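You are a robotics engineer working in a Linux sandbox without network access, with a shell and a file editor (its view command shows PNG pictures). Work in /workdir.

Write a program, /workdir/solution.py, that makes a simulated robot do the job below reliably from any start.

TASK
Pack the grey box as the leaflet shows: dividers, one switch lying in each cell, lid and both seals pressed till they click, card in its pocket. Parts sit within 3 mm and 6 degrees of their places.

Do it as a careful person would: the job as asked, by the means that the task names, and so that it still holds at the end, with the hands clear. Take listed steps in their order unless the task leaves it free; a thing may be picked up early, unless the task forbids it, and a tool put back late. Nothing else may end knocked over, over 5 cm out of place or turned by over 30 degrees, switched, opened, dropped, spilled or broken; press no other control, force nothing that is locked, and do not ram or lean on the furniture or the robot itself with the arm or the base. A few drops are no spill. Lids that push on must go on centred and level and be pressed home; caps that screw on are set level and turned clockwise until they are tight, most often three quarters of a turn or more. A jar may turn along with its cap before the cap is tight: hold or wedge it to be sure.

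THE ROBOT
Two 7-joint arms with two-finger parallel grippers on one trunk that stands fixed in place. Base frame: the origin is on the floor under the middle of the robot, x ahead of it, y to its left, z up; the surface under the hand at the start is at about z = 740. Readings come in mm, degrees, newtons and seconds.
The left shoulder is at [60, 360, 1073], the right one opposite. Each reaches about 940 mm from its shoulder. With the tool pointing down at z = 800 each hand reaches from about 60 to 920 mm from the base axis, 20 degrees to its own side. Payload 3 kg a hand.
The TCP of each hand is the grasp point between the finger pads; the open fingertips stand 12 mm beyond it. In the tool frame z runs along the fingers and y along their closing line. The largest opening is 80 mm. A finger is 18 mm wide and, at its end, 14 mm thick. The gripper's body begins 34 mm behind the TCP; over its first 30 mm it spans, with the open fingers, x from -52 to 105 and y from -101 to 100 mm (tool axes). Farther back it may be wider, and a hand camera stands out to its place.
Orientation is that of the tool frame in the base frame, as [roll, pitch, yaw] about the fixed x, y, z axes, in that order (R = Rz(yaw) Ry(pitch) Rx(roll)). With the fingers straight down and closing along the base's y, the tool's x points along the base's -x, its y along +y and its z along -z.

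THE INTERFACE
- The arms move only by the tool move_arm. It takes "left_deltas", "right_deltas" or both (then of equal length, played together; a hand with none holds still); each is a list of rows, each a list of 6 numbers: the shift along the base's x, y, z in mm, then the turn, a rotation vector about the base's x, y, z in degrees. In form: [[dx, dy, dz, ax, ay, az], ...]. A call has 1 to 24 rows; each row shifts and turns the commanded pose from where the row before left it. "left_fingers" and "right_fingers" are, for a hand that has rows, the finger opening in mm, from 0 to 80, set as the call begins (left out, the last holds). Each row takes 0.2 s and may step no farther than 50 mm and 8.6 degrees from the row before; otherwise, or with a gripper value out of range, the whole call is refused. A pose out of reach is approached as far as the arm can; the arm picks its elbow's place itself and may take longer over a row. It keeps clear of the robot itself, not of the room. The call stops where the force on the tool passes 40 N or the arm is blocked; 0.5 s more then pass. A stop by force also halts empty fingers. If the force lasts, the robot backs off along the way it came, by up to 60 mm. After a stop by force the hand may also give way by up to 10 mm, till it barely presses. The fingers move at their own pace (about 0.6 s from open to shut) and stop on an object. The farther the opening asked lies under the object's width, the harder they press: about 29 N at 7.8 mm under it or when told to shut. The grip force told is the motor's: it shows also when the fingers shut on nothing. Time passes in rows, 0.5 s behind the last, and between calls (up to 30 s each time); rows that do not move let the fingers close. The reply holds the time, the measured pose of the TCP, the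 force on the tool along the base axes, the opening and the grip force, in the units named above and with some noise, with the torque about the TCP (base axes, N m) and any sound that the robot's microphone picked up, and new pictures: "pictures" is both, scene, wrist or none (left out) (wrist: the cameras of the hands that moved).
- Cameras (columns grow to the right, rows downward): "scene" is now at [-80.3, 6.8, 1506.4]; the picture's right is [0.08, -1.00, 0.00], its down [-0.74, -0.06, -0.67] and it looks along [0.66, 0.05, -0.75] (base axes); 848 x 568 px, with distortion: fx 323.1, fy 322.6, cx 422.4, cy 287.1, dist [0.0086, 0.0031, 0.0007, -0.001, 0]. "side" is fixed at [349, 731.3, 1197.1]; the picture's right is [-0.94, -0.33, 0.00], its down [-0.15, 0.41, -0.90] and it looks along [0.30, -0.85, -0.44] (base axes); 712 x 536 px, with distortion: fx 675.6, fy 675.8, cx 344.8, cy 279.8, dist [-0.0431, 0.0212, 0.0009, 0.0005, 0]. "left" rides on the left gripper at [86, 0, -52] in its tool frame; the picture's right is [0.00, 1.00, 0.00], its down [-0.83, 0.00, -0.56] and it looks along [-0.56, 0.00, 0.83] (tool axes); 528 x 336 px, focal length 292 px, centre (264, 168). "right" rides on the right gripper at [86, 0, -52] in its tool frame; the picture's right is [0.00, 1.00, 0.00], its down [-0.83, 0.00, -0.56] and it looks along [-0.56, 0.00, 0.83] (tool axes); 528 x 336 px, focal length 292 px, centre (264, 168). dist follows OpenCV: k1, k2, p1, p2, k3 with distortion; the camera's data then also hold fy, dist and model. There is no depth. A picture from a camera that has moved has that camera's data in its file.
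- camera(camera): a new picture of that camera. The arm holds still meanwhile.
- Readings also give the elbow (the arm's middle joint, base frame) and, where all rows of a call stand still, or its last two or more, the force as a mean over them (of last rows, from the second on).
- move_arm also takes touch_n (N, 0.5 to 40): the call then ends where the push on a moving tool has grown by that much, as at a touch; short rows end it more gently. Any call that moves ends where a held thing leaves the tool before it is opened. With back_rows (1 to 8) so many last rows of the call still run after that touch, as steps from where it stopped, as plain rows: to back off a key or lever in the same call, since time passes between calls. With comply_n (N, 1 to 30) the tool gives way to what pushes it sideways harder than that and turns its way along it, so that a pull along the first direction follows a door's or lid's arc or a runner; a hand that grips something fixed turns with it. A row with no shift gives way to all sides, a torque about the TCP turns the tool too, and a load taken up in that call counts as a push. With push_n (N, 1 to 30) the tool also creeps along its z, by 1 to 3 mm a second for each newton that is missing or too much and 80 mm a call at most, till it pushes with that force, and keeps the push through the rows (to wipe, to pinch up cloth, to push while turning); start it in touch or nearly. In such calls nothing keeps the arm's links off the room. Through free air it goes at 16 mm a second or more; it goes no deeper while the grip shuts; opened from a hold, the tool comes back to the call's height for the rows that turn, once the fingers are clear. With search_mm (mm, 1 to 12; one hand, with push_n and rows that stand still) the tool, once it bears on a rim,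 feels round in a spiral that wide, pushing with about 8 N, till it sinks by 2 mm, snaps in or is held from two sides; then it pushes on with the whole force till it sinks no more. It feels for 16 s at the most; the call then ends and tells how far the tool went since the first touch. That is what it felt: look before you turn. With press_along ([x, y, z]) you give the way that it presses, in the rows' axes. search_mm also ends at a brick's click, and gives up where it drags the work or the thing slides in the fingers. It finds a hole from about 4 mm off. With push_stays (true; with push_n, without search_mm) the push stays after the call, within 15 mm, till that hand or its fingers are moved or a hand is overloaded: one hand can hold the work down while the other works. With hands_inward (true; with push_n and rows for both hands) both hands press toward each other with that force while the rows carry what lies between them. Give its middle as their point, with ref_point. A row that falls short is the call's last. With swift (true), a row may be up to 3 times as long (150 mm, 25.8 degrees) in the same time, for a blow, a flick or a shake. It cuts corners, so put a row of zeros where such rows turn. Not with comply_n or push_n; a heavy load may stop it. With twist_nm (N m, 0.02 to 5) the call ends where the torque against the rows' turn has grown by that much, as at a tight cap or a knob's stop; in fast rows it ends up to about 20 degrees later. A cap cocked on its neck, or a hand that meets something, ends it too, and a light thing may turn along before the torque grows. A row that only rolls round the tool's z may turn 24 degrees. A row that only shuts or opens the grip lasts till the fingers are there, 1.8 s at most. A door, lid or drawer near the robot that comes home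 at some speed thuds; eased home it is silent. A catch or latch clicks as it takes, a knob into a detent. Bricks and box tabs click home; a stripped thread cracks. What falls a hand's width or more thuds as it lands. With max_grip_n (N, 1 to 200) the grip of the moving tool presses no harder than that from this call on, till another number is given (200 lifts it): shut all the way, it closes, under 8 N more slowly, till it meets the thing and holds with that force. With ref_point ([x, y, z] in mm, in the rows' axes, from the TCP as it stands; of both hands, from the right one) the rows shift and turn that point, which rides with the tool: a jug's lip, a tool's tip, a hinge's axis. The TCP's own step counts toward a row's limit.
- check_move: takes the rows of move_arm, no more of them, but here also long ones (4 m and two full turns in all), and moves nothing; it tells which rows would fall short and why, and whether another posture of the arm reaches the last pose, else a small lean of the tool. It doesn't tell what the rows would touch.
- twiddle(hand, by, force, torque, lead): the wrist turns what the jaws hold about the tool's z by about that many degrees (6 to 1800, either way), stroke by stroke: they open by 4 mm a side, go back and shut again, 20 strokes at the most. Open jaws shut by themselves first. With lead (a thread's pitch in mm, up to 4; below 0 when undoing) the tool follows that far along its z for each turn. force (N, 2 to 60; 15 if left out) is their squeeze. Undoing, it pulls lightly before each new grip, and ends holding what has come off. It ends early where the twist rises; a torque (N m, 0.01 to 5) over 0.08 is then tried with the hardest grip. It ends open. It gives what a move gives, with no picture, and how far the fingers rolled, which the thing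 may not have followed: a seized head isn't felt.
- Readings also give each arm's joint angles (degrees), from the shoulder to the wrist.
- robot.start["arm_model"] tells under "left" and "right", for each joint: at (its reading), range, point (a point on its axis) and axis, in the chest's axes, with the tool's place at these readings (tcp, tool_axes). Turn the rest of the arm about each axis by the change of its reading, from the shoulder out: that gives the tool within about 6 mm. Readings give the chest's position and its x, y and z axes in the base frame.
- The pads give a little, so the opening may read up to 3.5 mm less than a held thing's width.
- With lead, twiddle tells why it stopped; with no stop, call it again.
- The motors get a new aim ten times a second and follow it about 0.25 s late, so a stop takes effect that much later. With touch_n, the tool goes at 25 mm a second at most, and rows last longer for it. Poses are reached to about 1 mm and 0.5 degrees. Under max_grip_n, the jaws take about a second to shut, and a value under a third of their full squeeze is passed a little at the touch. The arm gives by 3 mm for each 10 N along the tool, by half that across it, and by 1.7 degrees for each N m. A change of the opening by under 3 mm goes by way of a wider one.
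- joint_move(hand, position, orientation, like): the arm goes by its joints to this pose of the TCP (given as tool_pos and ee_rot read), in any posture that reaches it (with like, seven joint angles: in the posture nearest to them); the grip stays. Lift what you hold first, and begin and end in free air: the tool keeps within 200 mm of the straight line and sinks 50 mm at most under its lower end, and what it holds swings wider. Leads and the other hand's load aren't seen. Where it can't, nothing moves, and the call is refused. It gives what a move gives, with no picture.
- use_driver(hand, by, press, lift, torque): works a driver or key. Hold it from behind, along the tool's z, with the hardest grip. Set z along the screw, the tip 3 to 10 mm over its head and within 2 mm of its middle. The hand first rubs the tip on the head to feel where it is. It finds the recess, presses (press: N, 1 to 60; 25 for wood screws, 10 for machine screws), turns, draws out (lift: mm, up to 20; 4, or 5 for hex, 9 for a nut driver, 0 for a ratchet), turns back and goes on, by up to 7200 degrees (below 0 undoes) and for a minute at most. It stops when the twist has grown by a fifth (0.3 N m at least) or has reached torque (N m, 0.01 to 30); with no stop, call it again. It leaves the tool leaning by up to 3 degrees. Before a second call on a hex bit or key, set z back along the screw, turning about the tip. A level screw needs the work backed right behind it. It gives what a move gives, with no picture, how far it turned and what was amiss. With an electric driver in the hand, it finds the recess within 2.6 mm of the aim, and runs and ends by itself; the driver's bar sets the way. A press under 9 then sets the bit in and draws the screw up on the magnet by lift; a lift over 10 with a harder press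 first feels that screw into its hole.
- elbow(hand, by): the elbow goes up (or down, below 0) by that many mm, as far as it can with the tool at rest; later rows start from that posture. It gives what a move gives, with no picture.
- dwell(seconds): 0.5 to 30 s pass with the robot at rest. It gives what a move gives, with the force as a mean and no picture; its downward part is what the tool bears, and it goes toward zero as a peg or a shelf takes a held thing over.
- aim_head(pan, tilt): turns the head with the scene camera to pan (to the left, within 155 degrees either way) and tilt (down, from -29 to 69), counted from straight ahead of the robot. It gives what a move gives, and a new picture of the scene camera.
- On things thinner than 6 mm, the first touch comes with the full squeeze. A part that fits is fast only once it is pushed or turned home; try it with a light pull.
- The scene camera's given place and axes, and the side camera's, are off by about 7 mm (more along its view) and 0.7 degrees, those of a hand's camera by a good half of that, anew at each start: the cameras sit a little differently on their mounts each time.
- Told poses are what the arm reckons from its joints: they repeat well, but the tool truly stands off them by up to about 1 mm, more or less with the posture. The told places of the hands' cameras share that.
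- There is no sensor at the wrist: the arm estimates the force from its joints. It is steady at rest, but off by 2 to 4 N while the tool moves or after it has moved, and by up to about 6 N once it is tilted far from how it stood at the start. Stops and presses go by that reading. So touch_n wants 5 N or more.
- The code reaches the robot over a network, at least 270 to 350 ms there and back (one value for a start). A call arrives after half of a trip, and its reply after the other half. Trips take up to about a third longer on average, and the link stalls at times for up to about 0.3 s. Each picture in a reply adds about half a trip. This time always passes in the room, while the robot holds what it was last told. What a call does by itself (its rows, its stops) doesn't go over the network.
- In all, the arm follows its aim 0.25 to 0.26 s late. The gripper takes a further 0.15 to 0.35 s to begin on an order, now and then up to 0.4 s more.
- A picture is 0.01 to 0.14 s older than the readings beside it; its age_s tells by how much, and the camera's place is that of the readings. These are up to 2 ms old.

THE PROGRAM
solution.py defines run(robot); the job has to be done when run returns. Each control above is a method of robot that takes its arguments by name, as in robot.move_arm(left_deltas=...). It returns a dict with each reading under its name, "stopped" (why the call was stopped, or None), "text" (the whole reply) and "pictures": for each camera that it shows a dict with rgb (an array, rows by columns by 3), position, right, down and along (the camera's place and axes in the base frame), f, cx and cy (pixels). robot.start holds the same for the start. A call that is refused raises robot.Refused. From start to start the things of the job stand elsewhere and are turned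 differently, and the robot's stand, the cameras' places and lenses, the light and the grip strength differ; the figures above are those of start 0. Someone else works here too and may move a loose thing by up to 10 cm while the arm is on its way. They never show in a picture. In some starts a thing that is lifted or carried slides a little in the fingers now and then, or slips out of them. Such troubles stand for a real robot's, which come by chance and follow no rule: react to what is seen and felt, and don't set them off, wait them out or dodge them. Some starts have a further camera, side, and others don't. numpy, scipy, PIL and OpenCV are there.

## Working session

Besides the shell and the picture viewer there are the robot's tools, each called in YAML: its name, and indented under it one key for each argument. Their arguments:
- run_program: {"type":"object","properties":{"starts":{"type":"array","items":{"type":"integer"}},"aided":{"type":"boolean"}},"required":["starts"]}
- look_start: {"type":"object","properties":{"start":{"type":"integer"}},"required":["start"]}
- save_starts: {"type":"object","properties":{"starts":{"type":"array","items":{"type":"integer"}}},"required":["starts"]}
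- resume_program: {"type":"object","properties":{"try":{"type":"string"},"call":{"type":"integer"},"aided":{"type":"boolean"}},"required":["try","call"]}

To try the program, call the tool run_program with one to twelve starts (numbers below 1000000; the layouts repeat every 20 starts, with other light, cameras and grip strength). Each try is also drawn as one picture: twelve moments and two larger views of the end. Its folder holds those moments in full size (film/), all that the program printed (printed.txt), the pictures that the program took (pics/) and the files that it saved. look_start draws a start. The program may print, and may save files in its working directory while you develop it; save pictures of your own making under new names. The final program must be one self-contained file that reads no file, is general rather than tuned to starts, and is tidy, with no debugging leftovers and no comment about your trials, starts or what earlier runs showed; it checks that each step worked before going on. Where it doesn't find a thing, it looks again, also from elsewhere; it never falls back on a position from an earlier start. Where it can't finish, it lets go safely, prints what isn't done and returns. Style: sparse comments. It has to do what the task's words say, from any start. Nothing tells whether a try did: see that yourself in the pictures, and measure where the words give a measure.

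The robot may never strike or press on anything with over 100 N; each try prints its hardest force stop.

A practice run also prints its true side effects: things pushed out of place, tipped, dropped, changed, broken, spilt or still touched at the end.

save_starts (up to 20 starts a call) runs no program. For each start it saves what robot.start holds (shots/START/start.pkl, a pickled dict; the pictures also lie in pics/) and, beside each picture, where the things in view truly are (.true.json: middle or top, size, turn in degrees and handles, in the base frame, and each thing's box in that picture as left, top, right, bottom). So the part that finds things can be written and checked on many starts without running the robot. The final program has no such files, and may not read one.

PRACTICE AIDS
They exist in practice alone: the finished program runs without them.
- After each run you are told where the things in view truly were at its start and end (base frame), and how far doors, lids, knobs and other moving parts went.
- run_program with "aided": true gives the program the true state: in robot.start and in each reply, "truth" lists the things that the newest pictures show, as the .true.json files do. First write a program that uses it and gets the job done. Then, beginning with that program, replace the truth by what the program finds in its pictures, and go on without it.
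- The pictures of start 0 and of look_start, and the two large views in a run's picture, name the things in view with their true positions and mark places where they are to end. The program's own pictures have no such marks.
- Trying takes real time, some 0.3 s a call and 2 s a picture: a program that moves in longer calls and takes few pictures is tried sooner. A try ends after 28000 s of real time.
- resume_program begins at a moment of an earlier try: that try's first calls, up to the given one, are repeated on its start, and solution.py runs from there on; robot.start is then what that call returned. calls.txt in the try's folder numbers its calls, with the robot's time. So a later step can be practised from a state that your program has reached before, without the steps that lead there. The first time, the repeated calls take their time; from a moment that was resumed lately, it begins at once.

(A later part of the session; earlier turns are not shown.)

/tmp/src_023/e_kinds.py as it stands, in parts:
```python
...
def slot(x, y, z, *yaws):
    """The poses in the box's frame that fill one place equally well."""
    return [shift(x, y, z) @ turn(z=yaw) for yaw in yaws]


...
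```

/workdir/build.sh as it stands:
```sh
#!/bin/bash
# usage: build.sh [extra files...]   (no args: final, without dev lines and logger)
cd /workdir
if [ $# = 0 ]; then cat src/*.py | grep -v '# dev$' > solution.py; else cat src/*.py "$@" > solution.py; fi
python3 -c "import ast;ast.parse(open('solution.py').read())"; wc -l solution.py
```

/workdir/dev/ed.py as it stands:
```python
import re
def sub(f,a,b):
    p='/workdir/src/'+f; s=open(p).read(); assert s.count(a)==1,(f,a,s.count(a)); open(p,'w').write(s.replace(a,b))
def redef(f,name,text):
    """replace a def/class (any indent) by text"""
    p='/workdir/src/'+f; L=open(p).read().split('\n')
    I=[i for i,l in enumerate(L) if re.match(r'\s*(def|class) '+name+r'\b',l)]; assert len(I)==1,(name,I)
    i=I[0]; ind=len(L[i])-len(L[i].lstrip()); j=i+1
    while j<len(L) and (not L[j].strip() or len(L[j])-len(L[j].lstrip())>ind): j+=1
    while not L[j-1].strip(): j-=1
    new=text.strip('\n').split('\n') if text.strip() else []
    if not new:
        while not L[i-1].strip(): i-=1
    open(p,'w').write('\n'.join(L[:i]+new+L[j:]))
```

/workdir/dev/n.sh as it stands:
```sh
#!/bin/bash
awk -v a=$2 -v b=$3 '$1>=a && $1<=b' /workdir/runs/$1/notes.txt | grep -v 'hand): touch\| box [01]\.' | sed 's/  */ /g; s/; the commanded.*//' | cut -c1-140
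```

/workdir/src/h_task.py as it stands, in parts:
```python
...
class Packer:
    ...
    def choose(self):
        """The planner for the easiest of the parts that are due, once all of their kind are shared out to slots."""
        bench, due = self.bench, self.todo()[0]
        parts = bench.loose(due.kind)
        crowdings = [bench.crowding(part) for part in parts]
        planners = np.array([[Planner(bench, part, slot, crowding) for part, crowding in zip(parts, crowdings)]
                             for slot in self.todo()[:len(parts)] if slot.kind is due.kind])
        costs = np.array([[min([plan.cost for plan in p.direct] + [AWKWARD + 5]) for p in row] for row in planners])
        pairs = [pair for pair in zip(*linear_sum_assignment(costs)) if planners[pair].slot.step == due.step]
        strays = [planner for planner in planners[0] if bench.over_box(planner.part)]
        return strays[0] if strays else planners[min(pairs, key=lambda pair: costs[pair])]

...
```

```bash
cd /workdir && dev/n.sh 026_start16 370 545 | cut -c1-210 | head -90
```

```text
372 grip 12.90 [-1. 1.6 1.2]
374 MOVE pack 1.14 right [110. 0. 25.2 0. 0. 60. ]
375 !! stopped in row 16 (right hand): the held thing left the tool
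375 TROUBLE a part slipped out of the fingers
378 locate [(0.99, 0.7, 182), (0.99, 0.69, 182), (0.98, 0.68, 186), (0.97, 0.67, 183)]
378 located seal 0.99 [ 592.87 -185.45 762.36 -135.41 -19.15 24.3 ]
378 PLAN seal pack 34.04 right [ 668.04 -208.33 -102.68] [-110. 0. -90.] hold 13.20 180.00 23.00
380 track seal 0.97 35 [-0.43 -1.5 -0.24 0.06 0.03 -0.76]
384 grip 12.90 [0.1 0.6 4.4]
386 MOVE pack 3.62 right [-110. 0. 25.2 -0. -0. -90. ]
387 !! {'heard': 'pop'}
387 held seal 0.90 45 [-0.75 -0.01 0.28 0.06 -2.24 -0.04] 12.90
387 wide 0.98 44 [-1.96 0.08 -0.63 -0.07 -2.83 0. ]
391 gap 5.18
395 feel True [ 0.12 -0.12 6.07 0.06 -0.23 0.14] [-1.5 0.3 2.9]
396 press [664.5 7.9 806.2] [-2.6 -1.6 10.8] False
397 press [664.6 8. 806. ] [-2.2 -3.3 18.2] False
398 TROUBLE a seal did not click
402 locate [(1.18, 0.89, 105), (1.17, 0.89, 114), (1.17, 0.88, 105), (1.16, 0.88, 115)]
402 located seal 1.18 [669.91 10.12 767.28 5.81 -0.28 -8.14]
402 PLAN seal hand over 118.95 right [ 592.87 -185.45 -27.53] [500. -11.68 -77.91] hold 4.60 -0.00 1.00
405 track seal 0.54 88 [-0.54 0.25 -0.05 -0.02 -0.02 -0.36]
405 TROUBLE a seal is not where it was
408 locate [(1.04, 0.63, 236), (0.96, 0.56, 237), (0.95, 0.55, 236), (0.95, 0.55, 236)]
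408 located seal 1.04 [ 589.09 -184.63 762.98 -70.01 -130.32 -34.96]
408 PLAN seal pack 8.86 left [669.91 10.12 83.1 ] [-110. 0. -120.] hold 13.20 180.00 14.00
411 track seal 0.95 45 [ 0. -0.35 -0.38 0. 0.04 0.53]
415 grip 12.90 [1.1 0.2 3.4]
417 MOVE pack 2.79 left [-110. 0. 25.2 -0. -0. -120. ]
418 held seal 0.81 44 [-0.7 0.14 -0.24 0.07 -1.22 -0.03] 12.90
418 wide 0.96 40 [-1.34 0.14 0.09 -0.03 2.66 -0.03]
422 gap 4.75
426 feel True [ 0.18 0.04 5.51 0.3 -0.4 -0.56] [ 0.8 -0.1 1.3]
427 press [667.7 9.8 806.2] [1.3 0.8 9.6] False
428 press [667.8 9.9 805.8] [-1.1 3.2 18.9] False
429 TROUBLE a seal did not click
432 locate [(1.2, 0.9, 132), (1.17, 0.85, 106), (1.15, 0.84, 106), (1.15, 0.85, 106)]
432 located seal 1.20 [668.33 8.66 767.78 3.53 0.94 29.88]
432 PLAN seal pack 4.50 left [668.72 7.98 119.88] [-110. 0. -90.] hold 13.20 150.00 10.00
434 track seal 0.79 36 [ 0.31 0.21 -0.26 -0.01 -0.01 0.01]
438 grip 12.90 [1. 1.3 4.1]
440 MOVE pack 2.02 left [-110. 0. 25.2 -0. -0. -90. ]
441 held seal 0.84 41 [-0.48 0.44 0.09 0. 0.12 0. ] 12.90
441 wide 0.97 41 [ 3.28 -1.99 2.77 1.03 1.69 -0.01]
442 MOVE set down 46.69 left [475.17 54.59 740.04 -1.81 1.8 134.31]
443 held seal 0.83 41 [ 0.11 0.05 -0.06 0.04 0.12 -0. ] 12.90
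443 wide 0.85 42 [ 1.61 -0.96 1.46 0.81 1.36 -0.01]
446 feel True [-0.29 -0.3 4.07 0.32 -0.36 -0.22] [0.6 1.2 2.6]
448 PLAN seal pack 2.26 right [475.05 54.45 134.09] [110. 0. 0.] hold 13.20 -135.00 2.00
451 track seal 0.77 57 [-0.62 -3.88 -0.43 0.14 -0.01 -0.27]
455 grip 12.60 [0.7 1.2 3.1]
457 MOVE pack 1.10 right [110. 0. 25.2 0. 0. 0. ]
458 held seal 0.73 39 [ 1.22 0.48 0.05 -0.09 1.66 0. ] 12.60
458 wide 0.89 39 [-1.41 -1.2 -2.41 2.64 -2.53 0. ]
462 gap 4.46
466 feel True [ 0.84 -0.92 2.77 -0.08 -0.31 0.13] [-0.2 1.1 2.9]
467 press [ 670. -213.6 802.5] [-1.6 0.5 10.2] True
470 DONE seal
470 PLAN seal hand over 118.50 right [ 589.09 -184.63 -29.52] [500. -11.68 -77.91] hold 4.60 -0.00 7.00
472 track seal 0.60 88 [-1.32 1.52 -0.17 -0.05 0.03 4.17]
472 TROUBLE a seal is not where it was
475 locate [(1.01, 0.6, 238), (0.92, 0.51, 248), (0.91, 0.5, 248), (0.91, 0.5, 241)]
475 located seal 1.01 [ 588.73 -184.65 763.43 -139.37 44.04 29.81]
475 PLAN seal hand over 118.36 right [ 588.73 -184.65 -29.7 ] [500. -11.68 -77.91] hold 4.60 -0.00 7.00
477 track seal 0.67 86 [-0.86 0.83 -0.07 -0.06 0.01 2.36]
479 feel True [-0.52 2.74 10.55 -0.18 0.01 0.32] [0.3 1.8 1.8]
480 TROUBLE the fingers missed a seal
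483 locate [(1.11, 0.7, 179), (0.95, 0.51, 242), (0.94, 0.52, 255), (0.93, 0.51, 251)]
483 located seal 1.11 [ 599.85 -183.73 741.98 10.17 -78.74 -73. ]
483 PLAN seal pack 72.58 right [ 599.85 -183.73 -30.53] [-110. 0. -60.] hold 13.20 165.00 44.00
485 track seal 0.75 68 [ 1.48 -1.36 -0.21 0.02 0.04 -2.11]
486 !! stopped in row 3 (right hand): the force on the tool passed its limit at 40 N (the readings are from after the stop)
486 TROUBLE stopped in row 3 (right hand): the force on the tool passed its limit at 40 N (the readings are from after the stop)
487 !! {'stops so far': '1, the hardest at 40 N'}
488 !! {'stops so far': '1, the hardest at 40 N'}
489 !! {'stops so far': '1, the hardest at 40 N'}
489 locate [(1.03, 0.61, 249), (1.02, 0.6, 250), (0.95, 0.52, 247), (0.93, 0.51, 254)]
489 located seal 1.03 [ 589.01 -184.69 763.49 -138.04 -35.47 3.82]
489 PLAN seal hand over 117.20 right [ 589.01 -184.69 -29. ] [500. -10.12 -82.66] hold 4.60 -0.00 37.00
491 !! {'stops so far': '1, the hardest at 40 N'}
491 track seal 0.42 82 [-1.52 4.42 0.07 -0.03 0.04 3.52]
491 TROUBLE a seal is not where it was
492 !! {'stops so far': '1, the hardest at 40 N'}
493 !! {'stops so far': '1, the hardest at 40 N'}
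494 !! {'stops so far': '1, the hardest at 40 N'}
494 locate [(1.11, 0.67, 173), (1.02, 0.59, 253), (0.95, 0.52, 252), (0.95, 0.5, 253)]
494 located seal 1.11 [ 600.42 -183.13 740.88 22.77 -71.79 -86.26]
494 PLAN seal pack 68.94 right [ 600.42 -183.13 -28.14] [-110. 0. -60.] hold 13.20 165.00 39.00
496 !! {'stops so far': '1, the hardest at 40 N'}
496 track seal 0.81 68 [ 0.78 -1.12 -0.02 -0.01 0.03 -4.2 ]
```

```bash
cd /workdir && cat dev/show.py; python3 dev/show.py 026_start16 1 3 376 377 378 481 482 483; cat runs/026_start16/*.txt | grep -i seal | grep -v -E '^[0-9]+ ' | tail -8 | cut -c1-300; ls runs/026_start16
```

```text
# show.py run scale cols call...   draws logged fits
from off import *
d=sys.argv[1]; k=float(sys.argv[2]); cols=int(sys.argv[3]); LOG,FITS,arms,V,idx=loadrun(d); ims=[]
calls=[]
for a in sys.argv[4:]:
    if '-' in a: lo,hi=map(int,a.split('-')); calls+=[i for i in idx if lo<=i<=hi]
    else: calls.append(int(a))
for i in calls:
    v=V[i]; F=[f for f in FITS if f[0]==i and f[1]]
    if F: v.arm.mount=F[-1][3]
    ims.append(draw(v,[(globals()[f[1]],f[2]) for f in F],k))
mont(ims,'/workdir/pics/a.png',cols)
Stopped: the fingers missed a seal. Not done: the seals, the card.
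calls.txt
film
film.png
log.pkl
notes.txt
pics
printed.txt
solution.py
states.pkl
```

View /workdir/pics/a.png

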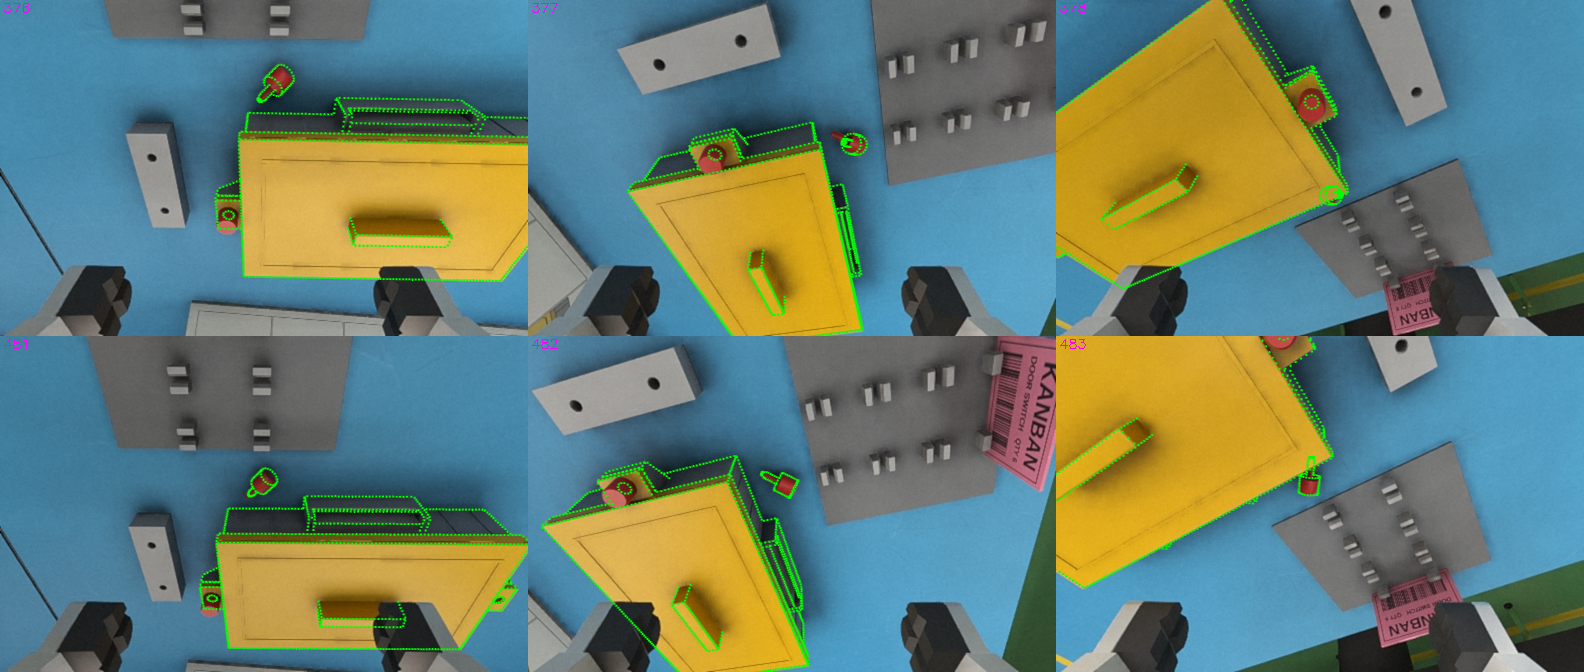

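```bash
cd /workdir/dev && python3 - <<'E'
from ed import *
sub('h_task.py',"""        pairs = [pair for pair in zip(*linear_sum_assignment(costs)) if planners[pair].slot.step == due.step]
""","""        costs = costs * [[1 + 0.2 * (row[0].slot.step == due.step)] for row in planners]
        pairs = [pair for pair in zip(*linear_sum_assignment(costs)) if planners[pair].slot.step == due.step]
""")
E
cd .. && ./build.sh dev/logger.py; cat dev/score.py; df -h /workdir | tail -1
```

```text
1554 solution.py
# score.py runprefix : end state (aided runs), moved things and slides from the logged truth
from off import *
def P(t): return shift(*t['centre'])@turn(z=t['yaw'])
for p in sorted(glob.glob(f'/workdir/runs/{sys.argv[1]}*')):
    LOG=pickle.load(open(p+'/log.pkl','rb'))[0]; T=[o.get('truth') for n,k,o in LOG]; print('==',p.split('/')[-1],len(LOG),'calls')
    N=open(p+'/notes.txt').read().split('\n'); print('  done',sum('DONE' in n for n in N),'clicks',sum('DONE' in n and 'True' in n for n in N),'detours',sum('PLAN' in n and 'False' in n for n in N))
    for tr in T[::-1]:
        sw=[t for t in tr or [] if 'finished' in t['name']]; bx=[t for t in tr or [] if 'grey' in t['name']]
        if len(sw)==6 and bx:
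            B=P(bx[0])@shift(y=6); e=np.array([six_of(inv(B)@P(t))[[0,1,5]].tolist()+[t['tilt']] for t in sw]); e[:,0]=wrap(e[:,0],64.33); e[:,1]-=np.sign(e[:,1])*28.25
            print('  switches x',e[:,0].round(1),'y',e[:,1].round(1),'yaw',e[:,2].round(),'tilt',e[:,3].max()); break
    for side in ('left','right'):
        last=None
        for i,(n,k,o) in enumerate(LOG):
            if not o.get('truth') or f'{side}_opening' not in o: continue
            if o[f'{side}_grip_force']>10 and o[f'{side}_opening']>0.3:
                r=R(); r.start=o; a=Arm(r,side); t=min(o['truth'],key=lambda t:norm(t['centre']-a.pose[:3,3])); rel=np.r_[apply(inv(a.pose),t['centre']),t.get('tilt',0)-norm(lean_of(a.pose))]
                if last is not None and last[0]==t['name'] and (norm((rel-last[1])[:3])>1.9 or abs(rel[3]-last[1][3])>2.5): print('  slide',i,t['name'],(rel-last[1]).round(1),'z',round(a.pose[2,3]-740),[x for x in k if 'deltas' not in x])
                last=(t['name'],rel)
            else: last=None
/dev/vda        252G  2.6G   79G   4% /
```

run_program:
  starts: [9,10,11,12,13,14,15,17]
  aided: true

```text
start 9: the program ran to its end; ended at 1112 s after 450 calls; force stops 0; side effects: none; picture: runs/031_start9/film.png
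truly, at the start (base frame, mm): grey returnable box middle [714.0, -46.0, 760.0], turned -90.0 degrees; short divider middle [569.0, -148.0, 759.0], turned -90.0 degrees; short divider middle [535.0, -148.0, 759.0], turned -90.0 degrees; long divider middle [603.0, -148.0, 759.0], turned -90.0 degrees; finished switch middle [664.0, 241.0, 751.0], turned -6.0 degrees; finished switch middle [833.0, 119.0, 751.0], turned 20.0 degrees; finished switch middle [825.0, 193.0, 751.0], turned 25.0 degrees; finished switch middle [739.0, 224.0, 751.0], turned 33.0 degrees; finished switch middle [732.0, 153.0, 751.0], turned -2.0 degrees; finished switch middle [827.0, -17.0, 751.0], turned -85.0 degrees; pink kanban card middle [500.0, -148.0, 768.0], turned -90.0 degrees; yellow box lid middle [544.0, 126.0, 753.0], turned -89.0 degrees; red push seal middle [522.0, -291.0, 752.0], turned -174.0 degrees; red push seal middle [857.0, -75.0, 752.0], turned 116.0 degrees; white glide track middle [738.0, 323.0, 759.0], turned -90.0 degrees; small yellow bin middle [588.0, 328.0, 761.0], turned 3.0 degrees
truly, at the end (base frame, mm): grey returnable box middle [705.0, -45.0, 760.0], turned -90.0 degrees; short divider middle [711.0, -13.0, 760.0], turned -180.0 degrees; short divider middle [711.0, -76.0, 760.0], turned -180.0 degrees; long divider middle [711.0, -45.0, 760.0], turned -90.0 degrees; finished switch middle [739.0, 20.0, 755.0], turned -91.0 degrees; finished switch middle [684.0, -109.0, 755.0], turned -88.0 degrees; finished switch middle [684.0, -45.0, 755.0], turned -89.0 degrees; finished switch middle [685.0, 20.0, 755.0], turned -92.0 degrees; finished switch middle [740.0, -43.0, 755.0], turned -90.0 degrees; finished switch middle [741.0, -108.0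, 755.0], turned -88.0 degrees; pink kanban card middle [500.0, -148.0, 768.0], turned -90.0 degrees; yellow box lid middle [711.0, -45.0, 788.0], turned -90.0 degrees; red push seal middle [522.0, -291.0, 752.0], turned -174.0 degrees; red push seal middle [857.0, -75.0, 752.0], turned 116.0 degrees; black pipe saddle middle [510.0, 466.0, 762.0], turned -99.0 degrees; green sign middle [506.0, 560.0, 766.0], turned -90.0 degrees
truly, parts that move: second cover tip slides from 0 (shut) to 4 (open) mm: 0 at the start, 0 to 0 on the way, 0 at the end
Stopped: the box was not found. Not done: the lid, the seals, the card.
191 the fingers missed a switch; 200 the fingers missed a switch; 209 the fingers missed a switch; 218 the fingers missed a switch; 302 the fingers missed a switch; 332 a switch is missing; 360 a switch is not where it was; 430 a lid did not click; 440 the box was not found
cpu 126 s, calls 451

start 10: the program ran to its end; ended at 673 s after 318 calls; force stops 0; side effects: none; picture: runs/031_start10/film.png
truly, at the start (base frame, mm): grey returnable box middle [578.0, -8.0, 760.0], turned -93.0 degrees; short divider middle [419.0, -98.0, 759.0], turned -90.0 degrees; short divider middle [385.0, -98.0, 759.0], turned -90.0 degrees; long divider middle [453.0, -98.0, 759.0], turned -90.0 degrees; finished switch middle [521.0, 268.0, 751.0], turned 15.0 degrees; finished switch middle [518.0, 175.0, 751.0], turned 6.0 degrees; finished switch middle [606.0, 267.0, 751.0], turned -4.0 degrees; finished switch middle [598.0, 197.0, 751.0], turned -9.0 degrees; finished switch middle [768.0, 299.0, 751.0], turned -92.0 degrees; finished switch middle [707.0, 78.0, 751.0], turned 93.0 degrees; pink kanban card middle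 [350.0, -98.0, 768.0], turned -90.0 degrees; yellow box lid middle [392.0, 153.0, 753.0], turned -87.0 degrees; red push seal middle [300.0, -81.0, 752.0], turned 121.0 degrees; red push seal middle [349.0, -221.0, 752.0], turned 104.0 degrees; small yellow bin middle [438.0, 378.0, 761.0], turned 3.0 degrees; white glide track middle [588.0, 373.0, 759.0], turned -90.0 degrees
truly, at the end (base frame, mm): grey returnable box middle [572.0, -8.0, 760.0], turned -95.0 degrees; short divider middle [581.0, 24.0, 760.0], turned 175.0 degrees; short divider middle [575.0, -40.0, 760.0], turned 175.0 degrees; long divider middle [578.0, -8.0, 760.0], turned -95.0 degrees; finished switch middle [613.0, 53.0, 755.0], turned -94.0 degrees; finished switch middle [606.0, -11.0, 755.0], turned -94.0 degrees; finished switch middle [600.0, -74.0, 755.0], turned -94.0 degrees; finished switch middle [551.0, -7.0, 755.0], turned -94.0 degrees; finished switch middle [556.0, 58.0, 755.0], turned -94.0 degrees; finished switch middle [545.0, -70.0, 755.0], turned -92.0 degrees; pink kanban card middle [350.0, -98.0, 768.0], turned -90.0 degrees; yellow box lid middle [578.0, -8.0, 788.0], turned -95.0 degrees; red push seal middle [300.0, -81.0, 752.0], turned 121.0 degrees; red push seal middle [349.0, -221.0, 752.0], turned 104.0 degrees; long cream post middle [432.0, 460.0, 787.0], turned -90.0 degrees; short blue post middle [432.0, 522.0, 775.0], turned -90.0 degrees
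truly, parts that move: first cover tip slides from 0 (shut) to 4 (open) mm: 0 at the start, 0 to 0 on the way, 0 at the end
Stopped: the box was not found. Not done: the lid, the seals, the card.
259 a lid is not where it was; 298 a lid did not click; 308 the box was not found
cpu 47 s, calls 319

start 11: the program ran to its end; ended at 735 s after 252 calls; force stops 0; side effects: none; picture: runs/031_start11/film.png
truly, at the start (base frame, mm): grey returnable box middle [556.0, 56.0, 760.0], turned -91.0 degrees; short divider middle [419.0, -48.0, 759.0], turned -90.0 degrees; short divider middle [385.0, -48.0, 759.0], turned -90.0 degrees; long divider middle [453.0, -48.0, 759.0], turned -90.0 degrees; finished switch middle [581.0, 306.0, 751.0], turned -14.0 degrees; finished switch middle [730.0, 339.0, 751.0], turned -84.0 degrees; finished switch middle [693.0, 131.0, 751.0], turned 178.0 degrees; finished switch middle [512.0, 236.0, 751.0], turned -4.0 degrees; finished switch middle [661.0, 306.0, 751.0], turned -10.0 degrees; finished switch middle [683.0, 217.0, 751.0], turned -29.0 degrees; pink kanban card middle [350.0, -48.0, 768.0], turned -90.0 degrees; yellow box lid middle [394.0, 215.0, 753.0], turned -93.0 degrees; red push seal middle [522.0, -201.0, 752.0], turned 168.0 degrees; red push seal middle [518.0, -154.0, 752.0], turned -137.0 degrees; second cover tip middle [590.0, -364.0, 758.0], slid to 0.0 (shut 0.0, open 4.0); black switch cover middle [604.0, -366.0, 748.0], turned -9.0 degrees
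truly, at the end (base frame, mm): grey returnable box middle [549.0, 56.0, 760.0], turned -91.0 degrees; short divider middle [556.0, 88.0, 760.0], turned 0.0 degrees; short divider middle [555.0, 24.0, 760.0], turned 180.0 degrees; long divider middle [555.0, 56.0, 760.0], turned -91.0 degrees; finished switch middle [584.0, 56.0, 755.0], turned -90.0 degrees; finished switch middle [527.0, -8.0, 755.0], turned -89.0 degrees; finished switch middle [530.0, 120.0, 755.0], turned -90.0 degrees; finished switch middle [586.0, 120.0, 755.0], turned -90.0 degrees; finished switch middle [583.0, -9.0, 755.0], turned -90.0 degrees; finished switch middle [528.0, 55.0, 755.0], turned -88.0 degrees; pink kanban card middle [350.0, -48.0, 768.0], turned -90.0 degrees; yellow box lid middle [394.0, 215.0, 753.0], turned -93.0 degrees; red push seal middle [522.0, -201.0, 752.0], turned 168.0 degrees; red push seal middle [518.0, -154.0, 752.0], turned -137.0 degrees; long cream post middle [432.0, 510.0, 787.0], turned -90.0 degrees; black pipe saddle middle [360.0, 498.0, 762.0], turned -79.0 degrees
truly, parts that move: second cover tip slides from 0 (shut) to 4 (open) mm: 0 at the start, 0 to 0 on the way, 0 at the end; first cover tip slides from 0 (shut) to 4 (open) mm: 0 at the start, 0 to 0 on the way, 0 at the end
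Stopped: a switch is missing. Not done: the front row of switches, the lid, the seals, the card.
188 the fingers missed a switch; 218 a switch is missing
cpu 148 s, calls 253

start 12: the program ran to its end; ended at 490 s after 238 calls; force stops 0; side effects: none; picture: runs/031_start12/film.png
truly, at the start (base frame, mm): grey returnable box middle [552.0, -6.0, 760.0], turned -87.0 degrees; short divider middle [419.0, -98.0, 759.0], turned -90.0 degrees; short divider middle [385.0, -98.0, 759.0], turned -90.0 degrees; long divider middle [453.0, -98.0, 759.0], turned -90.0 degrees; finished switch middle [514.0, 275.0, 751.0], turned -9.0 degrees; finished switch middle [698.0, 68.0, 751.0], turned -71.0 degrees; finished switch middle [602.0, 257.0, 751.0], turned 24.0 degrees; finished switch middle [524.0, 203.0, 751.0], turned -12.0 degrees; finished switch middle [691.0, 156.0, 751.0], turned -114.0 degrees; finished switch middle [669.0, -187.0, 751.0], turned -86.0 degrees; pink kanban card middle [350.0, -98.0, 768.0], turned -90.0 degrees; yellow box lid middle [389.0, 145.0, 753.0], turned -96.0 degrees; red push seal middle [528.0, -203.0, 752.0], turned 6.0 degrees; red push seal middle [444.0, -231.0, 752.0], turned 31.0 degrees; white glide track middle [588.0, 373.0, 759.0], turned -90.0 degrees; grey pipe rail middle [586.0, 450.0, 760.0], turned 0.0 degrees
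truly, at the end (base frame, mm): grey returnable box middle [548.0, -5.0, 760.0], turned -88.0 degrees; short divider middle [553.0, 27.0, 760.0], turned -178.0 degrees; short divider middle [556.0, -37.0, 760.0], turned -178.0 degrees; long divider middle [554.0, -5.0, 760.0], turned -88.0 degrees; finished switch middle [583.0, -2.0, 755.0], turned -86.0 degrees; finished switch middle [527.0, -6.0, 755.0], turned -87.0 degrees; finished switch middle [586.0, -67.0, 755.0], turned -87.0 degrees; finished switch middle [580.0, 62.0, 755.0], turned -87.0 degrees; finished switch middle [523.0, 59.0, 755.0], turned -87.0 degrees; finished switch middle [529.0, -72.0, 755.0], turned -85.0 degrees; pink kanban card middle [350.0, -98.0, 768.0], turned -90.0 degrees; yellow box lid middle [554.0, -5.0, 788.0], turned -88.0 degrees; red push seal middle [528.0, -203.0, 752.0], turned 6.0 degrees; red push seal middle [444.0, -231.0, 752.0], turned 31.0 degrees; long cream post middle [432.0, 460.0, 787.0], turned -90.0 degrees; short blue post middle [432.0, 522.0, 775.0], turned -90.0 degrees
truly, parts that move: first cover tip slides from 0 (shut) to 4 (open) mm: 0 at the start, 0 to 0 on the way, 0 at the end
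Stopped: the box was not found. Not done: the lid, the seals, the card.
218 a lid did not click; 228 the box was not found
cpu 34 s, calls 239

start 13: the program ran to its end; ended at 1275 s after 609 calls; force stops 0; side effects: none; picture: runs/031_start13/film.png
truly, at the start (base frame, mm): grey returnable box middle [704.0, 59.0, 760.0], turned -85.0 degrees; short divider middle [569.0, -48.0, 759.0], turned -90.0 degrees; short divider middle [535.0, -48.0, 759.0], turned -90.0 degrees; long divider middle [603.0, -48.0, 759.0], turned -90.0 degrees; finished switch middle [657.0, 232.0, 751.0], turned 48.0 degrees; finished switch middle [833.0, 73.0, 751.0], turned -171.0 degrees; finished switch middle [743.0, 230.0, 751.0], turned 79.0 degrees; finished switch middle [808.0, 319.0, 751.0], turned -105.0 degrees; finished switch middle [886.0, 323.0, 751.0], turned 67.0 degrees; finished switch middle [825.0, 153.0, 751.0], turned -9.0 degrees; pink kanban card middle [500.0, -48.0, 768.0], turned -90.0 degrees; yellow box lid middle [538.0, 237.0, 753.0], turned -89.0 degrees; red push seal middle [641.0, -152.0, 752.0], turned -19.0 degrees; red push seal middle [592.0, -173.0, 752.0], turned -76.0 degrees; small yellow bin middle [588.0, 428.0, 761.0], turned 3.0 degrees; white glide track middle [738.0, 423.0, 759.0], turned -90.0 degrees
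truly, at the end (base frame, mm): grey returnable box middle [694.0, 56.0, 760.0], turned -87.0 degrees; short divider middle [702.0, 25.0, 760.0], turned 3.0 degrees; short divider middle [698.0, 89.0, 760.0], turned 4.0 degrees; long divider middle [700.0, 56.0, 760.0], turned -87.0 degrees; finished switch middle [729.0, 59.0, 755.0], turned -85.0 degrees; finished switch middle [670.0, 119.0, 755.0], turned -86.0 degrees; finished switch middle [733.0, -5.0, 755.0], turned -85.0 degrees; finished switch middle [725.0, 122.0, 755.0], turned -85.0 degrees; finished switch middle [675.0, -10.0, 755.0], turned -86.0 degrees; finished switch middle [673.0, 53.0, 755.0], turned -85.0 degrees; pink kanban card middle [635.0, 52.0, 769.0], turned -87.0 degrees; yellow box lid middle [700.0, 57.0, 786.0], turned -87.0 degrees; red push seal middle [706.0, -53.0, 778.0], turned 136.0 degrees; red push seal middle [694.0, 166.0, 778.0], turned -43.0 degrees; black pipe saddle middle [510.0, 498.0, 762.0], turned -79.0 degrees; steel pipe clip middle [510.0, 428.0, 753.0], turned -97.0 degrees
truly, parts that move: second cover tip slides from 0 (shut) to 4 (open) mm: 0 at the start, 0 to 0 on the way, 0 at the end; fourth cover tip slides from 0 (shut) to 4 (open) mm: 0 at the start, 0 to 0 on the way, 0 at the end
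80 a switch is not where it was; 159 a part slipped out of the fingers; 270 a switch does not go in; 357 the fingers missed a switch; 388 a switch is missing; 548 a card does not go in
cpu 121 s, calls 610

start 14: the program ran to its end; ended at 942 s after 467 calls; force stops 0; side effects: none; picture: runs/031_start14/film.png
truly, at the start (base frame, mm): grey returnable box middle [500.0, 6.0, 760.0], turned -90.0 degrees; short divider middle [369.0, -98.0, 759.0], turned -90.0 degrees; short divider middle [335.0, -98.0, 759.0], turned -90.0 degrees; long divider middle [403.0, -98.0, 759.0], turned -90.0 degrees; finished switch middle [462.0, 239.0, 751.0], turned 124.0 degrees; finished switch middle [323.0, 33.0, 751.0], turned 122.0 degrees; finished switch middle [463.0, 164.0, 751.0], turned 175.0 degrees; finished switch middle [729.0, 248.0, 751.0], turned 27.0 degrees; finished switch middle [610.0, 284.0, 751.0], turned 146.0 degrees; finished switch middle [547.0, 179.0, 751.0], turned 59.0 degrees; pink kanban card middle [300.0, -98.0, 768.0], turned -90.0 degrees; yellow box lid middle [326.0, 203.0, 753.0], turned 92.0 degrees; red push seal middle [590.0, -14.0, 752.0], turned 28.0 degrees; red push seal middle [658.0, 32.0, 752.0], turned -73.0 degrees; white glide track middle [538.0, 373.0, 759.0], turned -90.0 degrees; leaflet middle [809.0, -32.0, 873.0], turned -96.0 degrees
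truly, at the end (base frame, mm): grey returnable box middle [492.0, 5.0, 760.0], turned -91.0 degrees; short divider middle [497.0, -27.0, 760.0], turned 179.0 degrees; short divider middle [498.0, 37.0, 760.0], turned 179.0 degrees; long divider middle [498.0, 5.0, 760.0], turned -91.0 degrees; finished switch middle [470.0, 70.0, 755.0], turned -90.0 degrees; finished switch middle [527.0, 69.0, 755.0], turned -91.0 degrees; finished switch middle [526.0, 5.0, 755.0], turned -90.0 degrees; finished switch middle [471.0, 5.0, 755.0], turned -89.0 degrees; finished switch middle [470.0, -59.0, 755.0], turned -89.0 degrees; finished switch middle [525.0, -60.0, 755.0], turned -90.0 degrees; pink kanban card middle [300.0, -98.0, 768.0], turned -90.0 degrees; yellow box lid middle [498.0, 5.0, 788.0], turned 89.0 degrees; red push seal middle [590.0, -14.0, 752.0], turned 28.0 degrees; red push seal middle [658.0, 32.0, 752.0], turned -73.0 degrees; long cream post middle [382.0, 460.0, 787.0], turned -90.0 degrees; short blue post middle [382.0, 522.0, 775.0], turned -90.0 degrees
truly, parts that move: first cover tip slides from 0 (shut) to 4 (open) mm: 0 at the start, 0 to 0 on the way, 0 at the end; second cover tip slides from 0 (shut) to 4 (open) mm: 0 at the start, 0 to 0 on the way, 0 at the end
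Stopped: the box was not found. Not done: the lid, the seals, the card.
285 a switch does not go in; 333 a switch does not go in; 448 a lid did not click; 457 the box was not found
cpu 62 s, calls 468

start 15: the program ran to its end; ended at 680 s after 297 calls; force stops 0; side effects: none; picture: runs/031_start15/film.png
truly, at the start (base frame, mm): grey returnable box middle [609.0, -39.0, 760.0], turned -88.0 degrees; short divider middle [469.0, -148.0, 759.0], turned -90.0 degrees; short divider middle [435.0, -148.0, 759.0], turned -90.0 degrees; long divider middle [503.0, -148.0, 759.0], turned -90.0 degrees; finished switch middle [595.0, 221.0, 751.0], turned 19.0 degrees; finished switch middle [887.0, 222.0, 751.0], turned -24.0 degrees; finished switch middle [634.0, 128.0, 751.0], turned -20.0 degrees; finished switch middle [722.0, -3.0, 751.0], turned 69.0 degrees; finished switch middle [761.0, 249.0, 751.0], turned 74.0 degrees; finished switch middle [716.0, 134.0, 751.0], turned 19.0 degrees; pink kanban card middle [400.0, -148.0, 768.0], turned -90.0 degrees; yellow box lid middle [451.0, 100.0, 753.0], turned -87.0 degrees; red push seal middle [746.0, -78.0, 752.0], turned -49.0 degrees; red push seal middle [649.0, -260.0, 752.0], turned -176.0 degrees; white glide track middle [638.0, 323.0, 759.0], turned -90.0 degrees; second cover tip middle [640.0, -464.0, 758.0], slid to 0.0 (shut 0.0, open 4.0)
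truly, at the end (base frame, mm): grey returnable box middle [604.0, -38.0, 760.0], turned -89.0 degrees; short divider middle [610.0, -70.0, 760.0], turned -179.0 degrees; short divider middle [609.0, -6.0, 760.0], turned -179.0 degrees; long divider middle [609.0, -38.0, 760.0], turned -89.0 degrees; finished switch middle [638.0, -37.0, 755.0], turned -89.0 degrees; finished switch middle [583.0, -102.0, 755.0], turned -87.0 degrees; finished switch middle [639.0, -102.0, 755.0], turned -89.0 degrees; finished switch middle [582.0, -39.0, 755.0], turned -87.0 degrees; finished switch middle [582.0, 27.0, 755.0], turned -89.0 degrees; finished switch middle [637.0, 27.0, 755.0], turned -90.0 degrees; pink kanban card middle [400.0, -148.0, 768.0], turned -90.0 degrees; yellow box lid middle [609.0, -38.0, 788.0], turned -89.0 degrees; red push seal middle [746.0, -78.0, 752.0], turned -49.0 degrees; red push seal middle [649.0, -260.0, 752.0], turned -176.0 degrees; black pipe saddle middle [410.0, 466.0, 762.0], turned -99.0 degrees; green sign middle [406.0, 560.0, 766.0], turned -90.0 degrees
truly, parts that move: second cover tip slides from 0 (shut) to 4 (open) mm: 0 at the start, 0 to 0 on the way, 0 at the end
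Stopped: the box was not found. Not done: the lid, the seals, the card.
155 the fingers missed a switch; 166 the fingers missed a switch; 177 the fingers missed a switch; 188 the fingers missed a switch; 277 a lid did not click; 287 the box was not found
cpu 57 s, calls 298

start 17: the program ran to its end; ended at 1105 s after 730 calls; force stops 0; side effects: none; picture: runs/031_start17/film.png
truly, at the start (base frame, mm): grey returnable box middle [664.0, -46.0, 760.0], turned -90.0 degrees; short divider middle [519.0, -148.0, 759.0], turned -90.0 degrees; short divider middle [485.0, -148.0, 759.0], turned -90.0 degrees; long divider middle [553.0, -148.0, 759.0], turned -90.0 degrees; finished switch middle [616.0, 223.0, 751.0], turned 94.0 degrees; finished switch middle [795.0, -91.0, 751.0], turned -154.0 degrees; finished switch middle [680.0, 191.0, 751.0], turned 0.0 degrees; finished switch middle [661.0, 116.0, 751.0], turned -157.0 degrees; finished switch middle [799.0, 227.0, 751.0], turned 172.0 degrees; finished switch middle [796.0, 78.0, 751.0], turned 21.0 degrees; pink kanban card middle [450.0, -148.0, 768.0], turned -90.0 degrees; yellow box lid middle [504.0, 122.0, 753.0], turned -88.0 degrees; red push seal middle [682.0, -267.0, 752.0], turned -42.0 degrees; red push seal middle [461.0, -47.0, 752.0], turned -99.0 degrees; white glide track middle [688.0, 323.0, 759.0], turned -90.0 degrees; second cover tip middle [690.0, -464.0, 758.0], slid to 0.0 (shut 0.0, open 4.0)
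truly, at the end (base frame, mm): grey returnable box middle [666.0, -47.0, 760.0], turned -90.0 degrees; short divider middle [671.0, -79.0, 760.0], turned 180.0 degrees; short divider middle [671.0, -15.0, 760.0], turned 180.0 degrees; long divider middle [672.0, -47.0, 760.0], turned 90.0 degrees; finished switch middle [616.0, 223.0, 751.0], turned 94.0 degrees; finished switch middle [795.0, -91.0, 751.0], turned -154.0 degrees; finished switch middle [674.0, 181.0, 751.0], turned -150.0 degrees; finished switch middle [700.0, 17.0, 755.0], turned -89.0 degrees; finished switch middle [799.0, 227.0, 751.0], turned 172.0 degrees; finished switch middle [796.0, 78.0, 751.0], turned 21.0 degrees; pink kanban card middle [450.0, -148.0, 768.0], turned -90.0 degrees; yellow box lid middle [481.0, 174.0, 753.0], turned -87.0 degrees; red push seal middle [682.0, -267.0, 752.0], turned -42.0 degrees; red push seal middle [461.0, -47.0, 752.0], turned -99.0 degrees; black pipe saddle middle [460.0, 466.0, 762.0], turned -99.0 degrees; green sign middle [456.0, 560.0, 766.0], turned -90.0 degrees
truly, parts that move: second cover tip slides from 0 (shut) to 4 (open) mm: 0 at the start, 0 to 0 on the way, 0 at the end
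Stopped: the fingers missed a long divider. Not done: the back row of switches, the front row of switches, the lid, the seals, the card.
120 a long divider does not go in; 152 the fingers missed a long divider
cpu 118 s, calls 731
```

```bash
cd /workdir && for s in 9 10 12 13; do echo == $s; awk '/MOVE pack/{m=$0} /held lid/{p=1} p{print} /lid did not|DONE lid/{if(p) exit}' runs/031_start$s/notes.txt | cut -c1-150; done
```

```text
== 9
400 held lid 0.86 105 [ 1.34 -0.14 -0.66  0.2  -0.04  0.56] 9.60
400   wide 0.90 103 [-2.41  0.24  0.01 -0.27  0.01 -0.  ]
400 box 0.95 65 [-0.05  1.56 -0.   -0.03 -0.01  0.11]
405    gap 6.28
406    press 7 [711.9 -45.1 800.7] [2.3 1.  5.8] False
408 held lid 0.90 106 [-0.57 -0.38 -0.01 -0.12  0.07  0.18] 9.60
408   wide 0.89 105 [ 0.54 -0.    0.    0.01  0.01  0.  ]
408 box 1.00 56 [-0.56  0.16  0.06 -0.02  0.    0.18]
413    gap 5.03
414    press 7 [711.  -43.8 796.2] [-2.6  2.6  5.3] False
415    !!  {'heard': 'snap'}
418    press 7 [710.3 -43.8 811.7] [-1.5  0.6  5.9] False
420    press 16 [710.4 -43.9 811.6] [-1.4 -0.6 14.7] False
422    press 22 [710.5 -43.9 811.6] [-4.   1.7 21.6] False
424    press 26 [710.6 -44.  811.6] [-2.  -0.4 23.4] False
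426    press 30 [710.8 -44.1 811.6] [-4.3  1.7 29.8] False
427    press 33 [710.7 -44.1 811.6] [ 1.3  0.2 29.6] False
428    press 36 [710.7 -44.1 811.6] [ 0.4  0.7 31.1] False
429    press 4 [708.8 -43.3 811.9] [2.  0.  4.5] False
430 TROUBLE a lid did not click
== 10
276 held lid 0.96 127 [-1.53 -0.78  0.23  0.25 -0.16  0.25] 9.80
276   wide 0.96 126 [-0.09 -0.05  0.    0.07  0.01 -0.  ]
276 box 0.92 76 [ 0.38 -1.03  0.34 -0.01 -0.01 -0.39]
281    gap 4.78
282    press 7 [577.7  -7.5 798.5] [-1.4 -0.5  5. ] False
283    !!  {'heard': 'snap'}
286    press 7 [576.9  -8.2 813. ] [-1.7  1.7  7.8] False
288    press 16 [577.   -8.3 813. ] [-1.2  1.8 15.1] False
290    press 22 [577.1  -8.4 813. ] [-2.2  1.5 20.8] False
292    press 26 [577.1  -8.5 813. ] [-1.9  2.5 26.2] False
294    press 30 [577.2  -8.6 813. ] [-2.6  1.1 30.2] False
295    press 33 [577.3  -8.6 813. ] [-2.7  0.9 30.4] False
296    press 36 [577.3  -8.6 813. ] [-0.8  0.9 31.7] False
297    press 4 [575.1  -6.8 813.1] [ 2.2 -1.2  4. ] False
298 TROUBLE a lid did not click
== 12
196 held lid 0.88 116 [ 1.15  0.51 -0.07 -0.07 -0.09  0.1 ] 9.60
196   wide 0.91 114 [-2.29  0.06  0.   -0.08 -0.    0.01]
196 box 1.00 33 [-0.84 -0.02 -0.16  0.01  0.01  0.11]
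201    gap 4.34
202    press 7 [553.5  -4.4 798. ] [0.5 0.2 6.3] False
203    !!  {'heard': 'snap'}
206    press 7 [552.4  -3.8 812.4] [-1.6  0.2  6.7] False
208    press 16 [552.5  -3.9 812.4] [-1.   0.1 13.9] False
210    press 22 [552.6  -4.  812.4] [-3.6  2.3 23.2] False
212    press 26 [552.7  -4.2 812.4] [-1.4  2.4 25.9] False
214    press 30 [552.8  -4.2 812.4] [-2.2  1.5 30.1] False
215    press 33 [552.8  -4.3 812.4] [-0.7  0.7 31. ] False
216    press 36 [552.8  -4.3 812.3] [-1.5  1.9 33.9] False
217    press 4 [550.8  -2.9 812.5] [ 1.9 -2.4  2.7] False
218 TROUBLE a lid did not click
== 13
437 held lid 0.91 130 [ 0.54 -0.25 -0.08 -0.14 -0.11 -0.04] 9.50
437   wide 0.93 131 [ 0.95 -0.02  0.    0.02  0.   -0.  ]
437 box 0.97 90 [ 0.01  0.66  0.23 -0.06 -0.02  0.03]
442    gap 4.46
443    press 7 [700.4  56.1 798. ] [-1.4 -2.   5.8] False
447    press 7 [700.5  56.4 812.4] [-0.4 -0.4  6.9] False
449    press 16 [700.8  56.1 812.3] [-4.   1.  16.2] False
451    press 22 [700.8  56.1 812.2] [-3.   0.1 21.4] False
452    !!  {'heard': 'snap'}
453    press 26 [700.5  56.5 811.1] [-5.   1.3 26.8] True
454    press 4 [700.1  56.6 811.2] [ 3.6 -2.1  4. ] True
457 box 0.94 294 [ 0.3  -0.89 -0.33 -0.05 -0.03 -0.18]
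457 DONE lid
```

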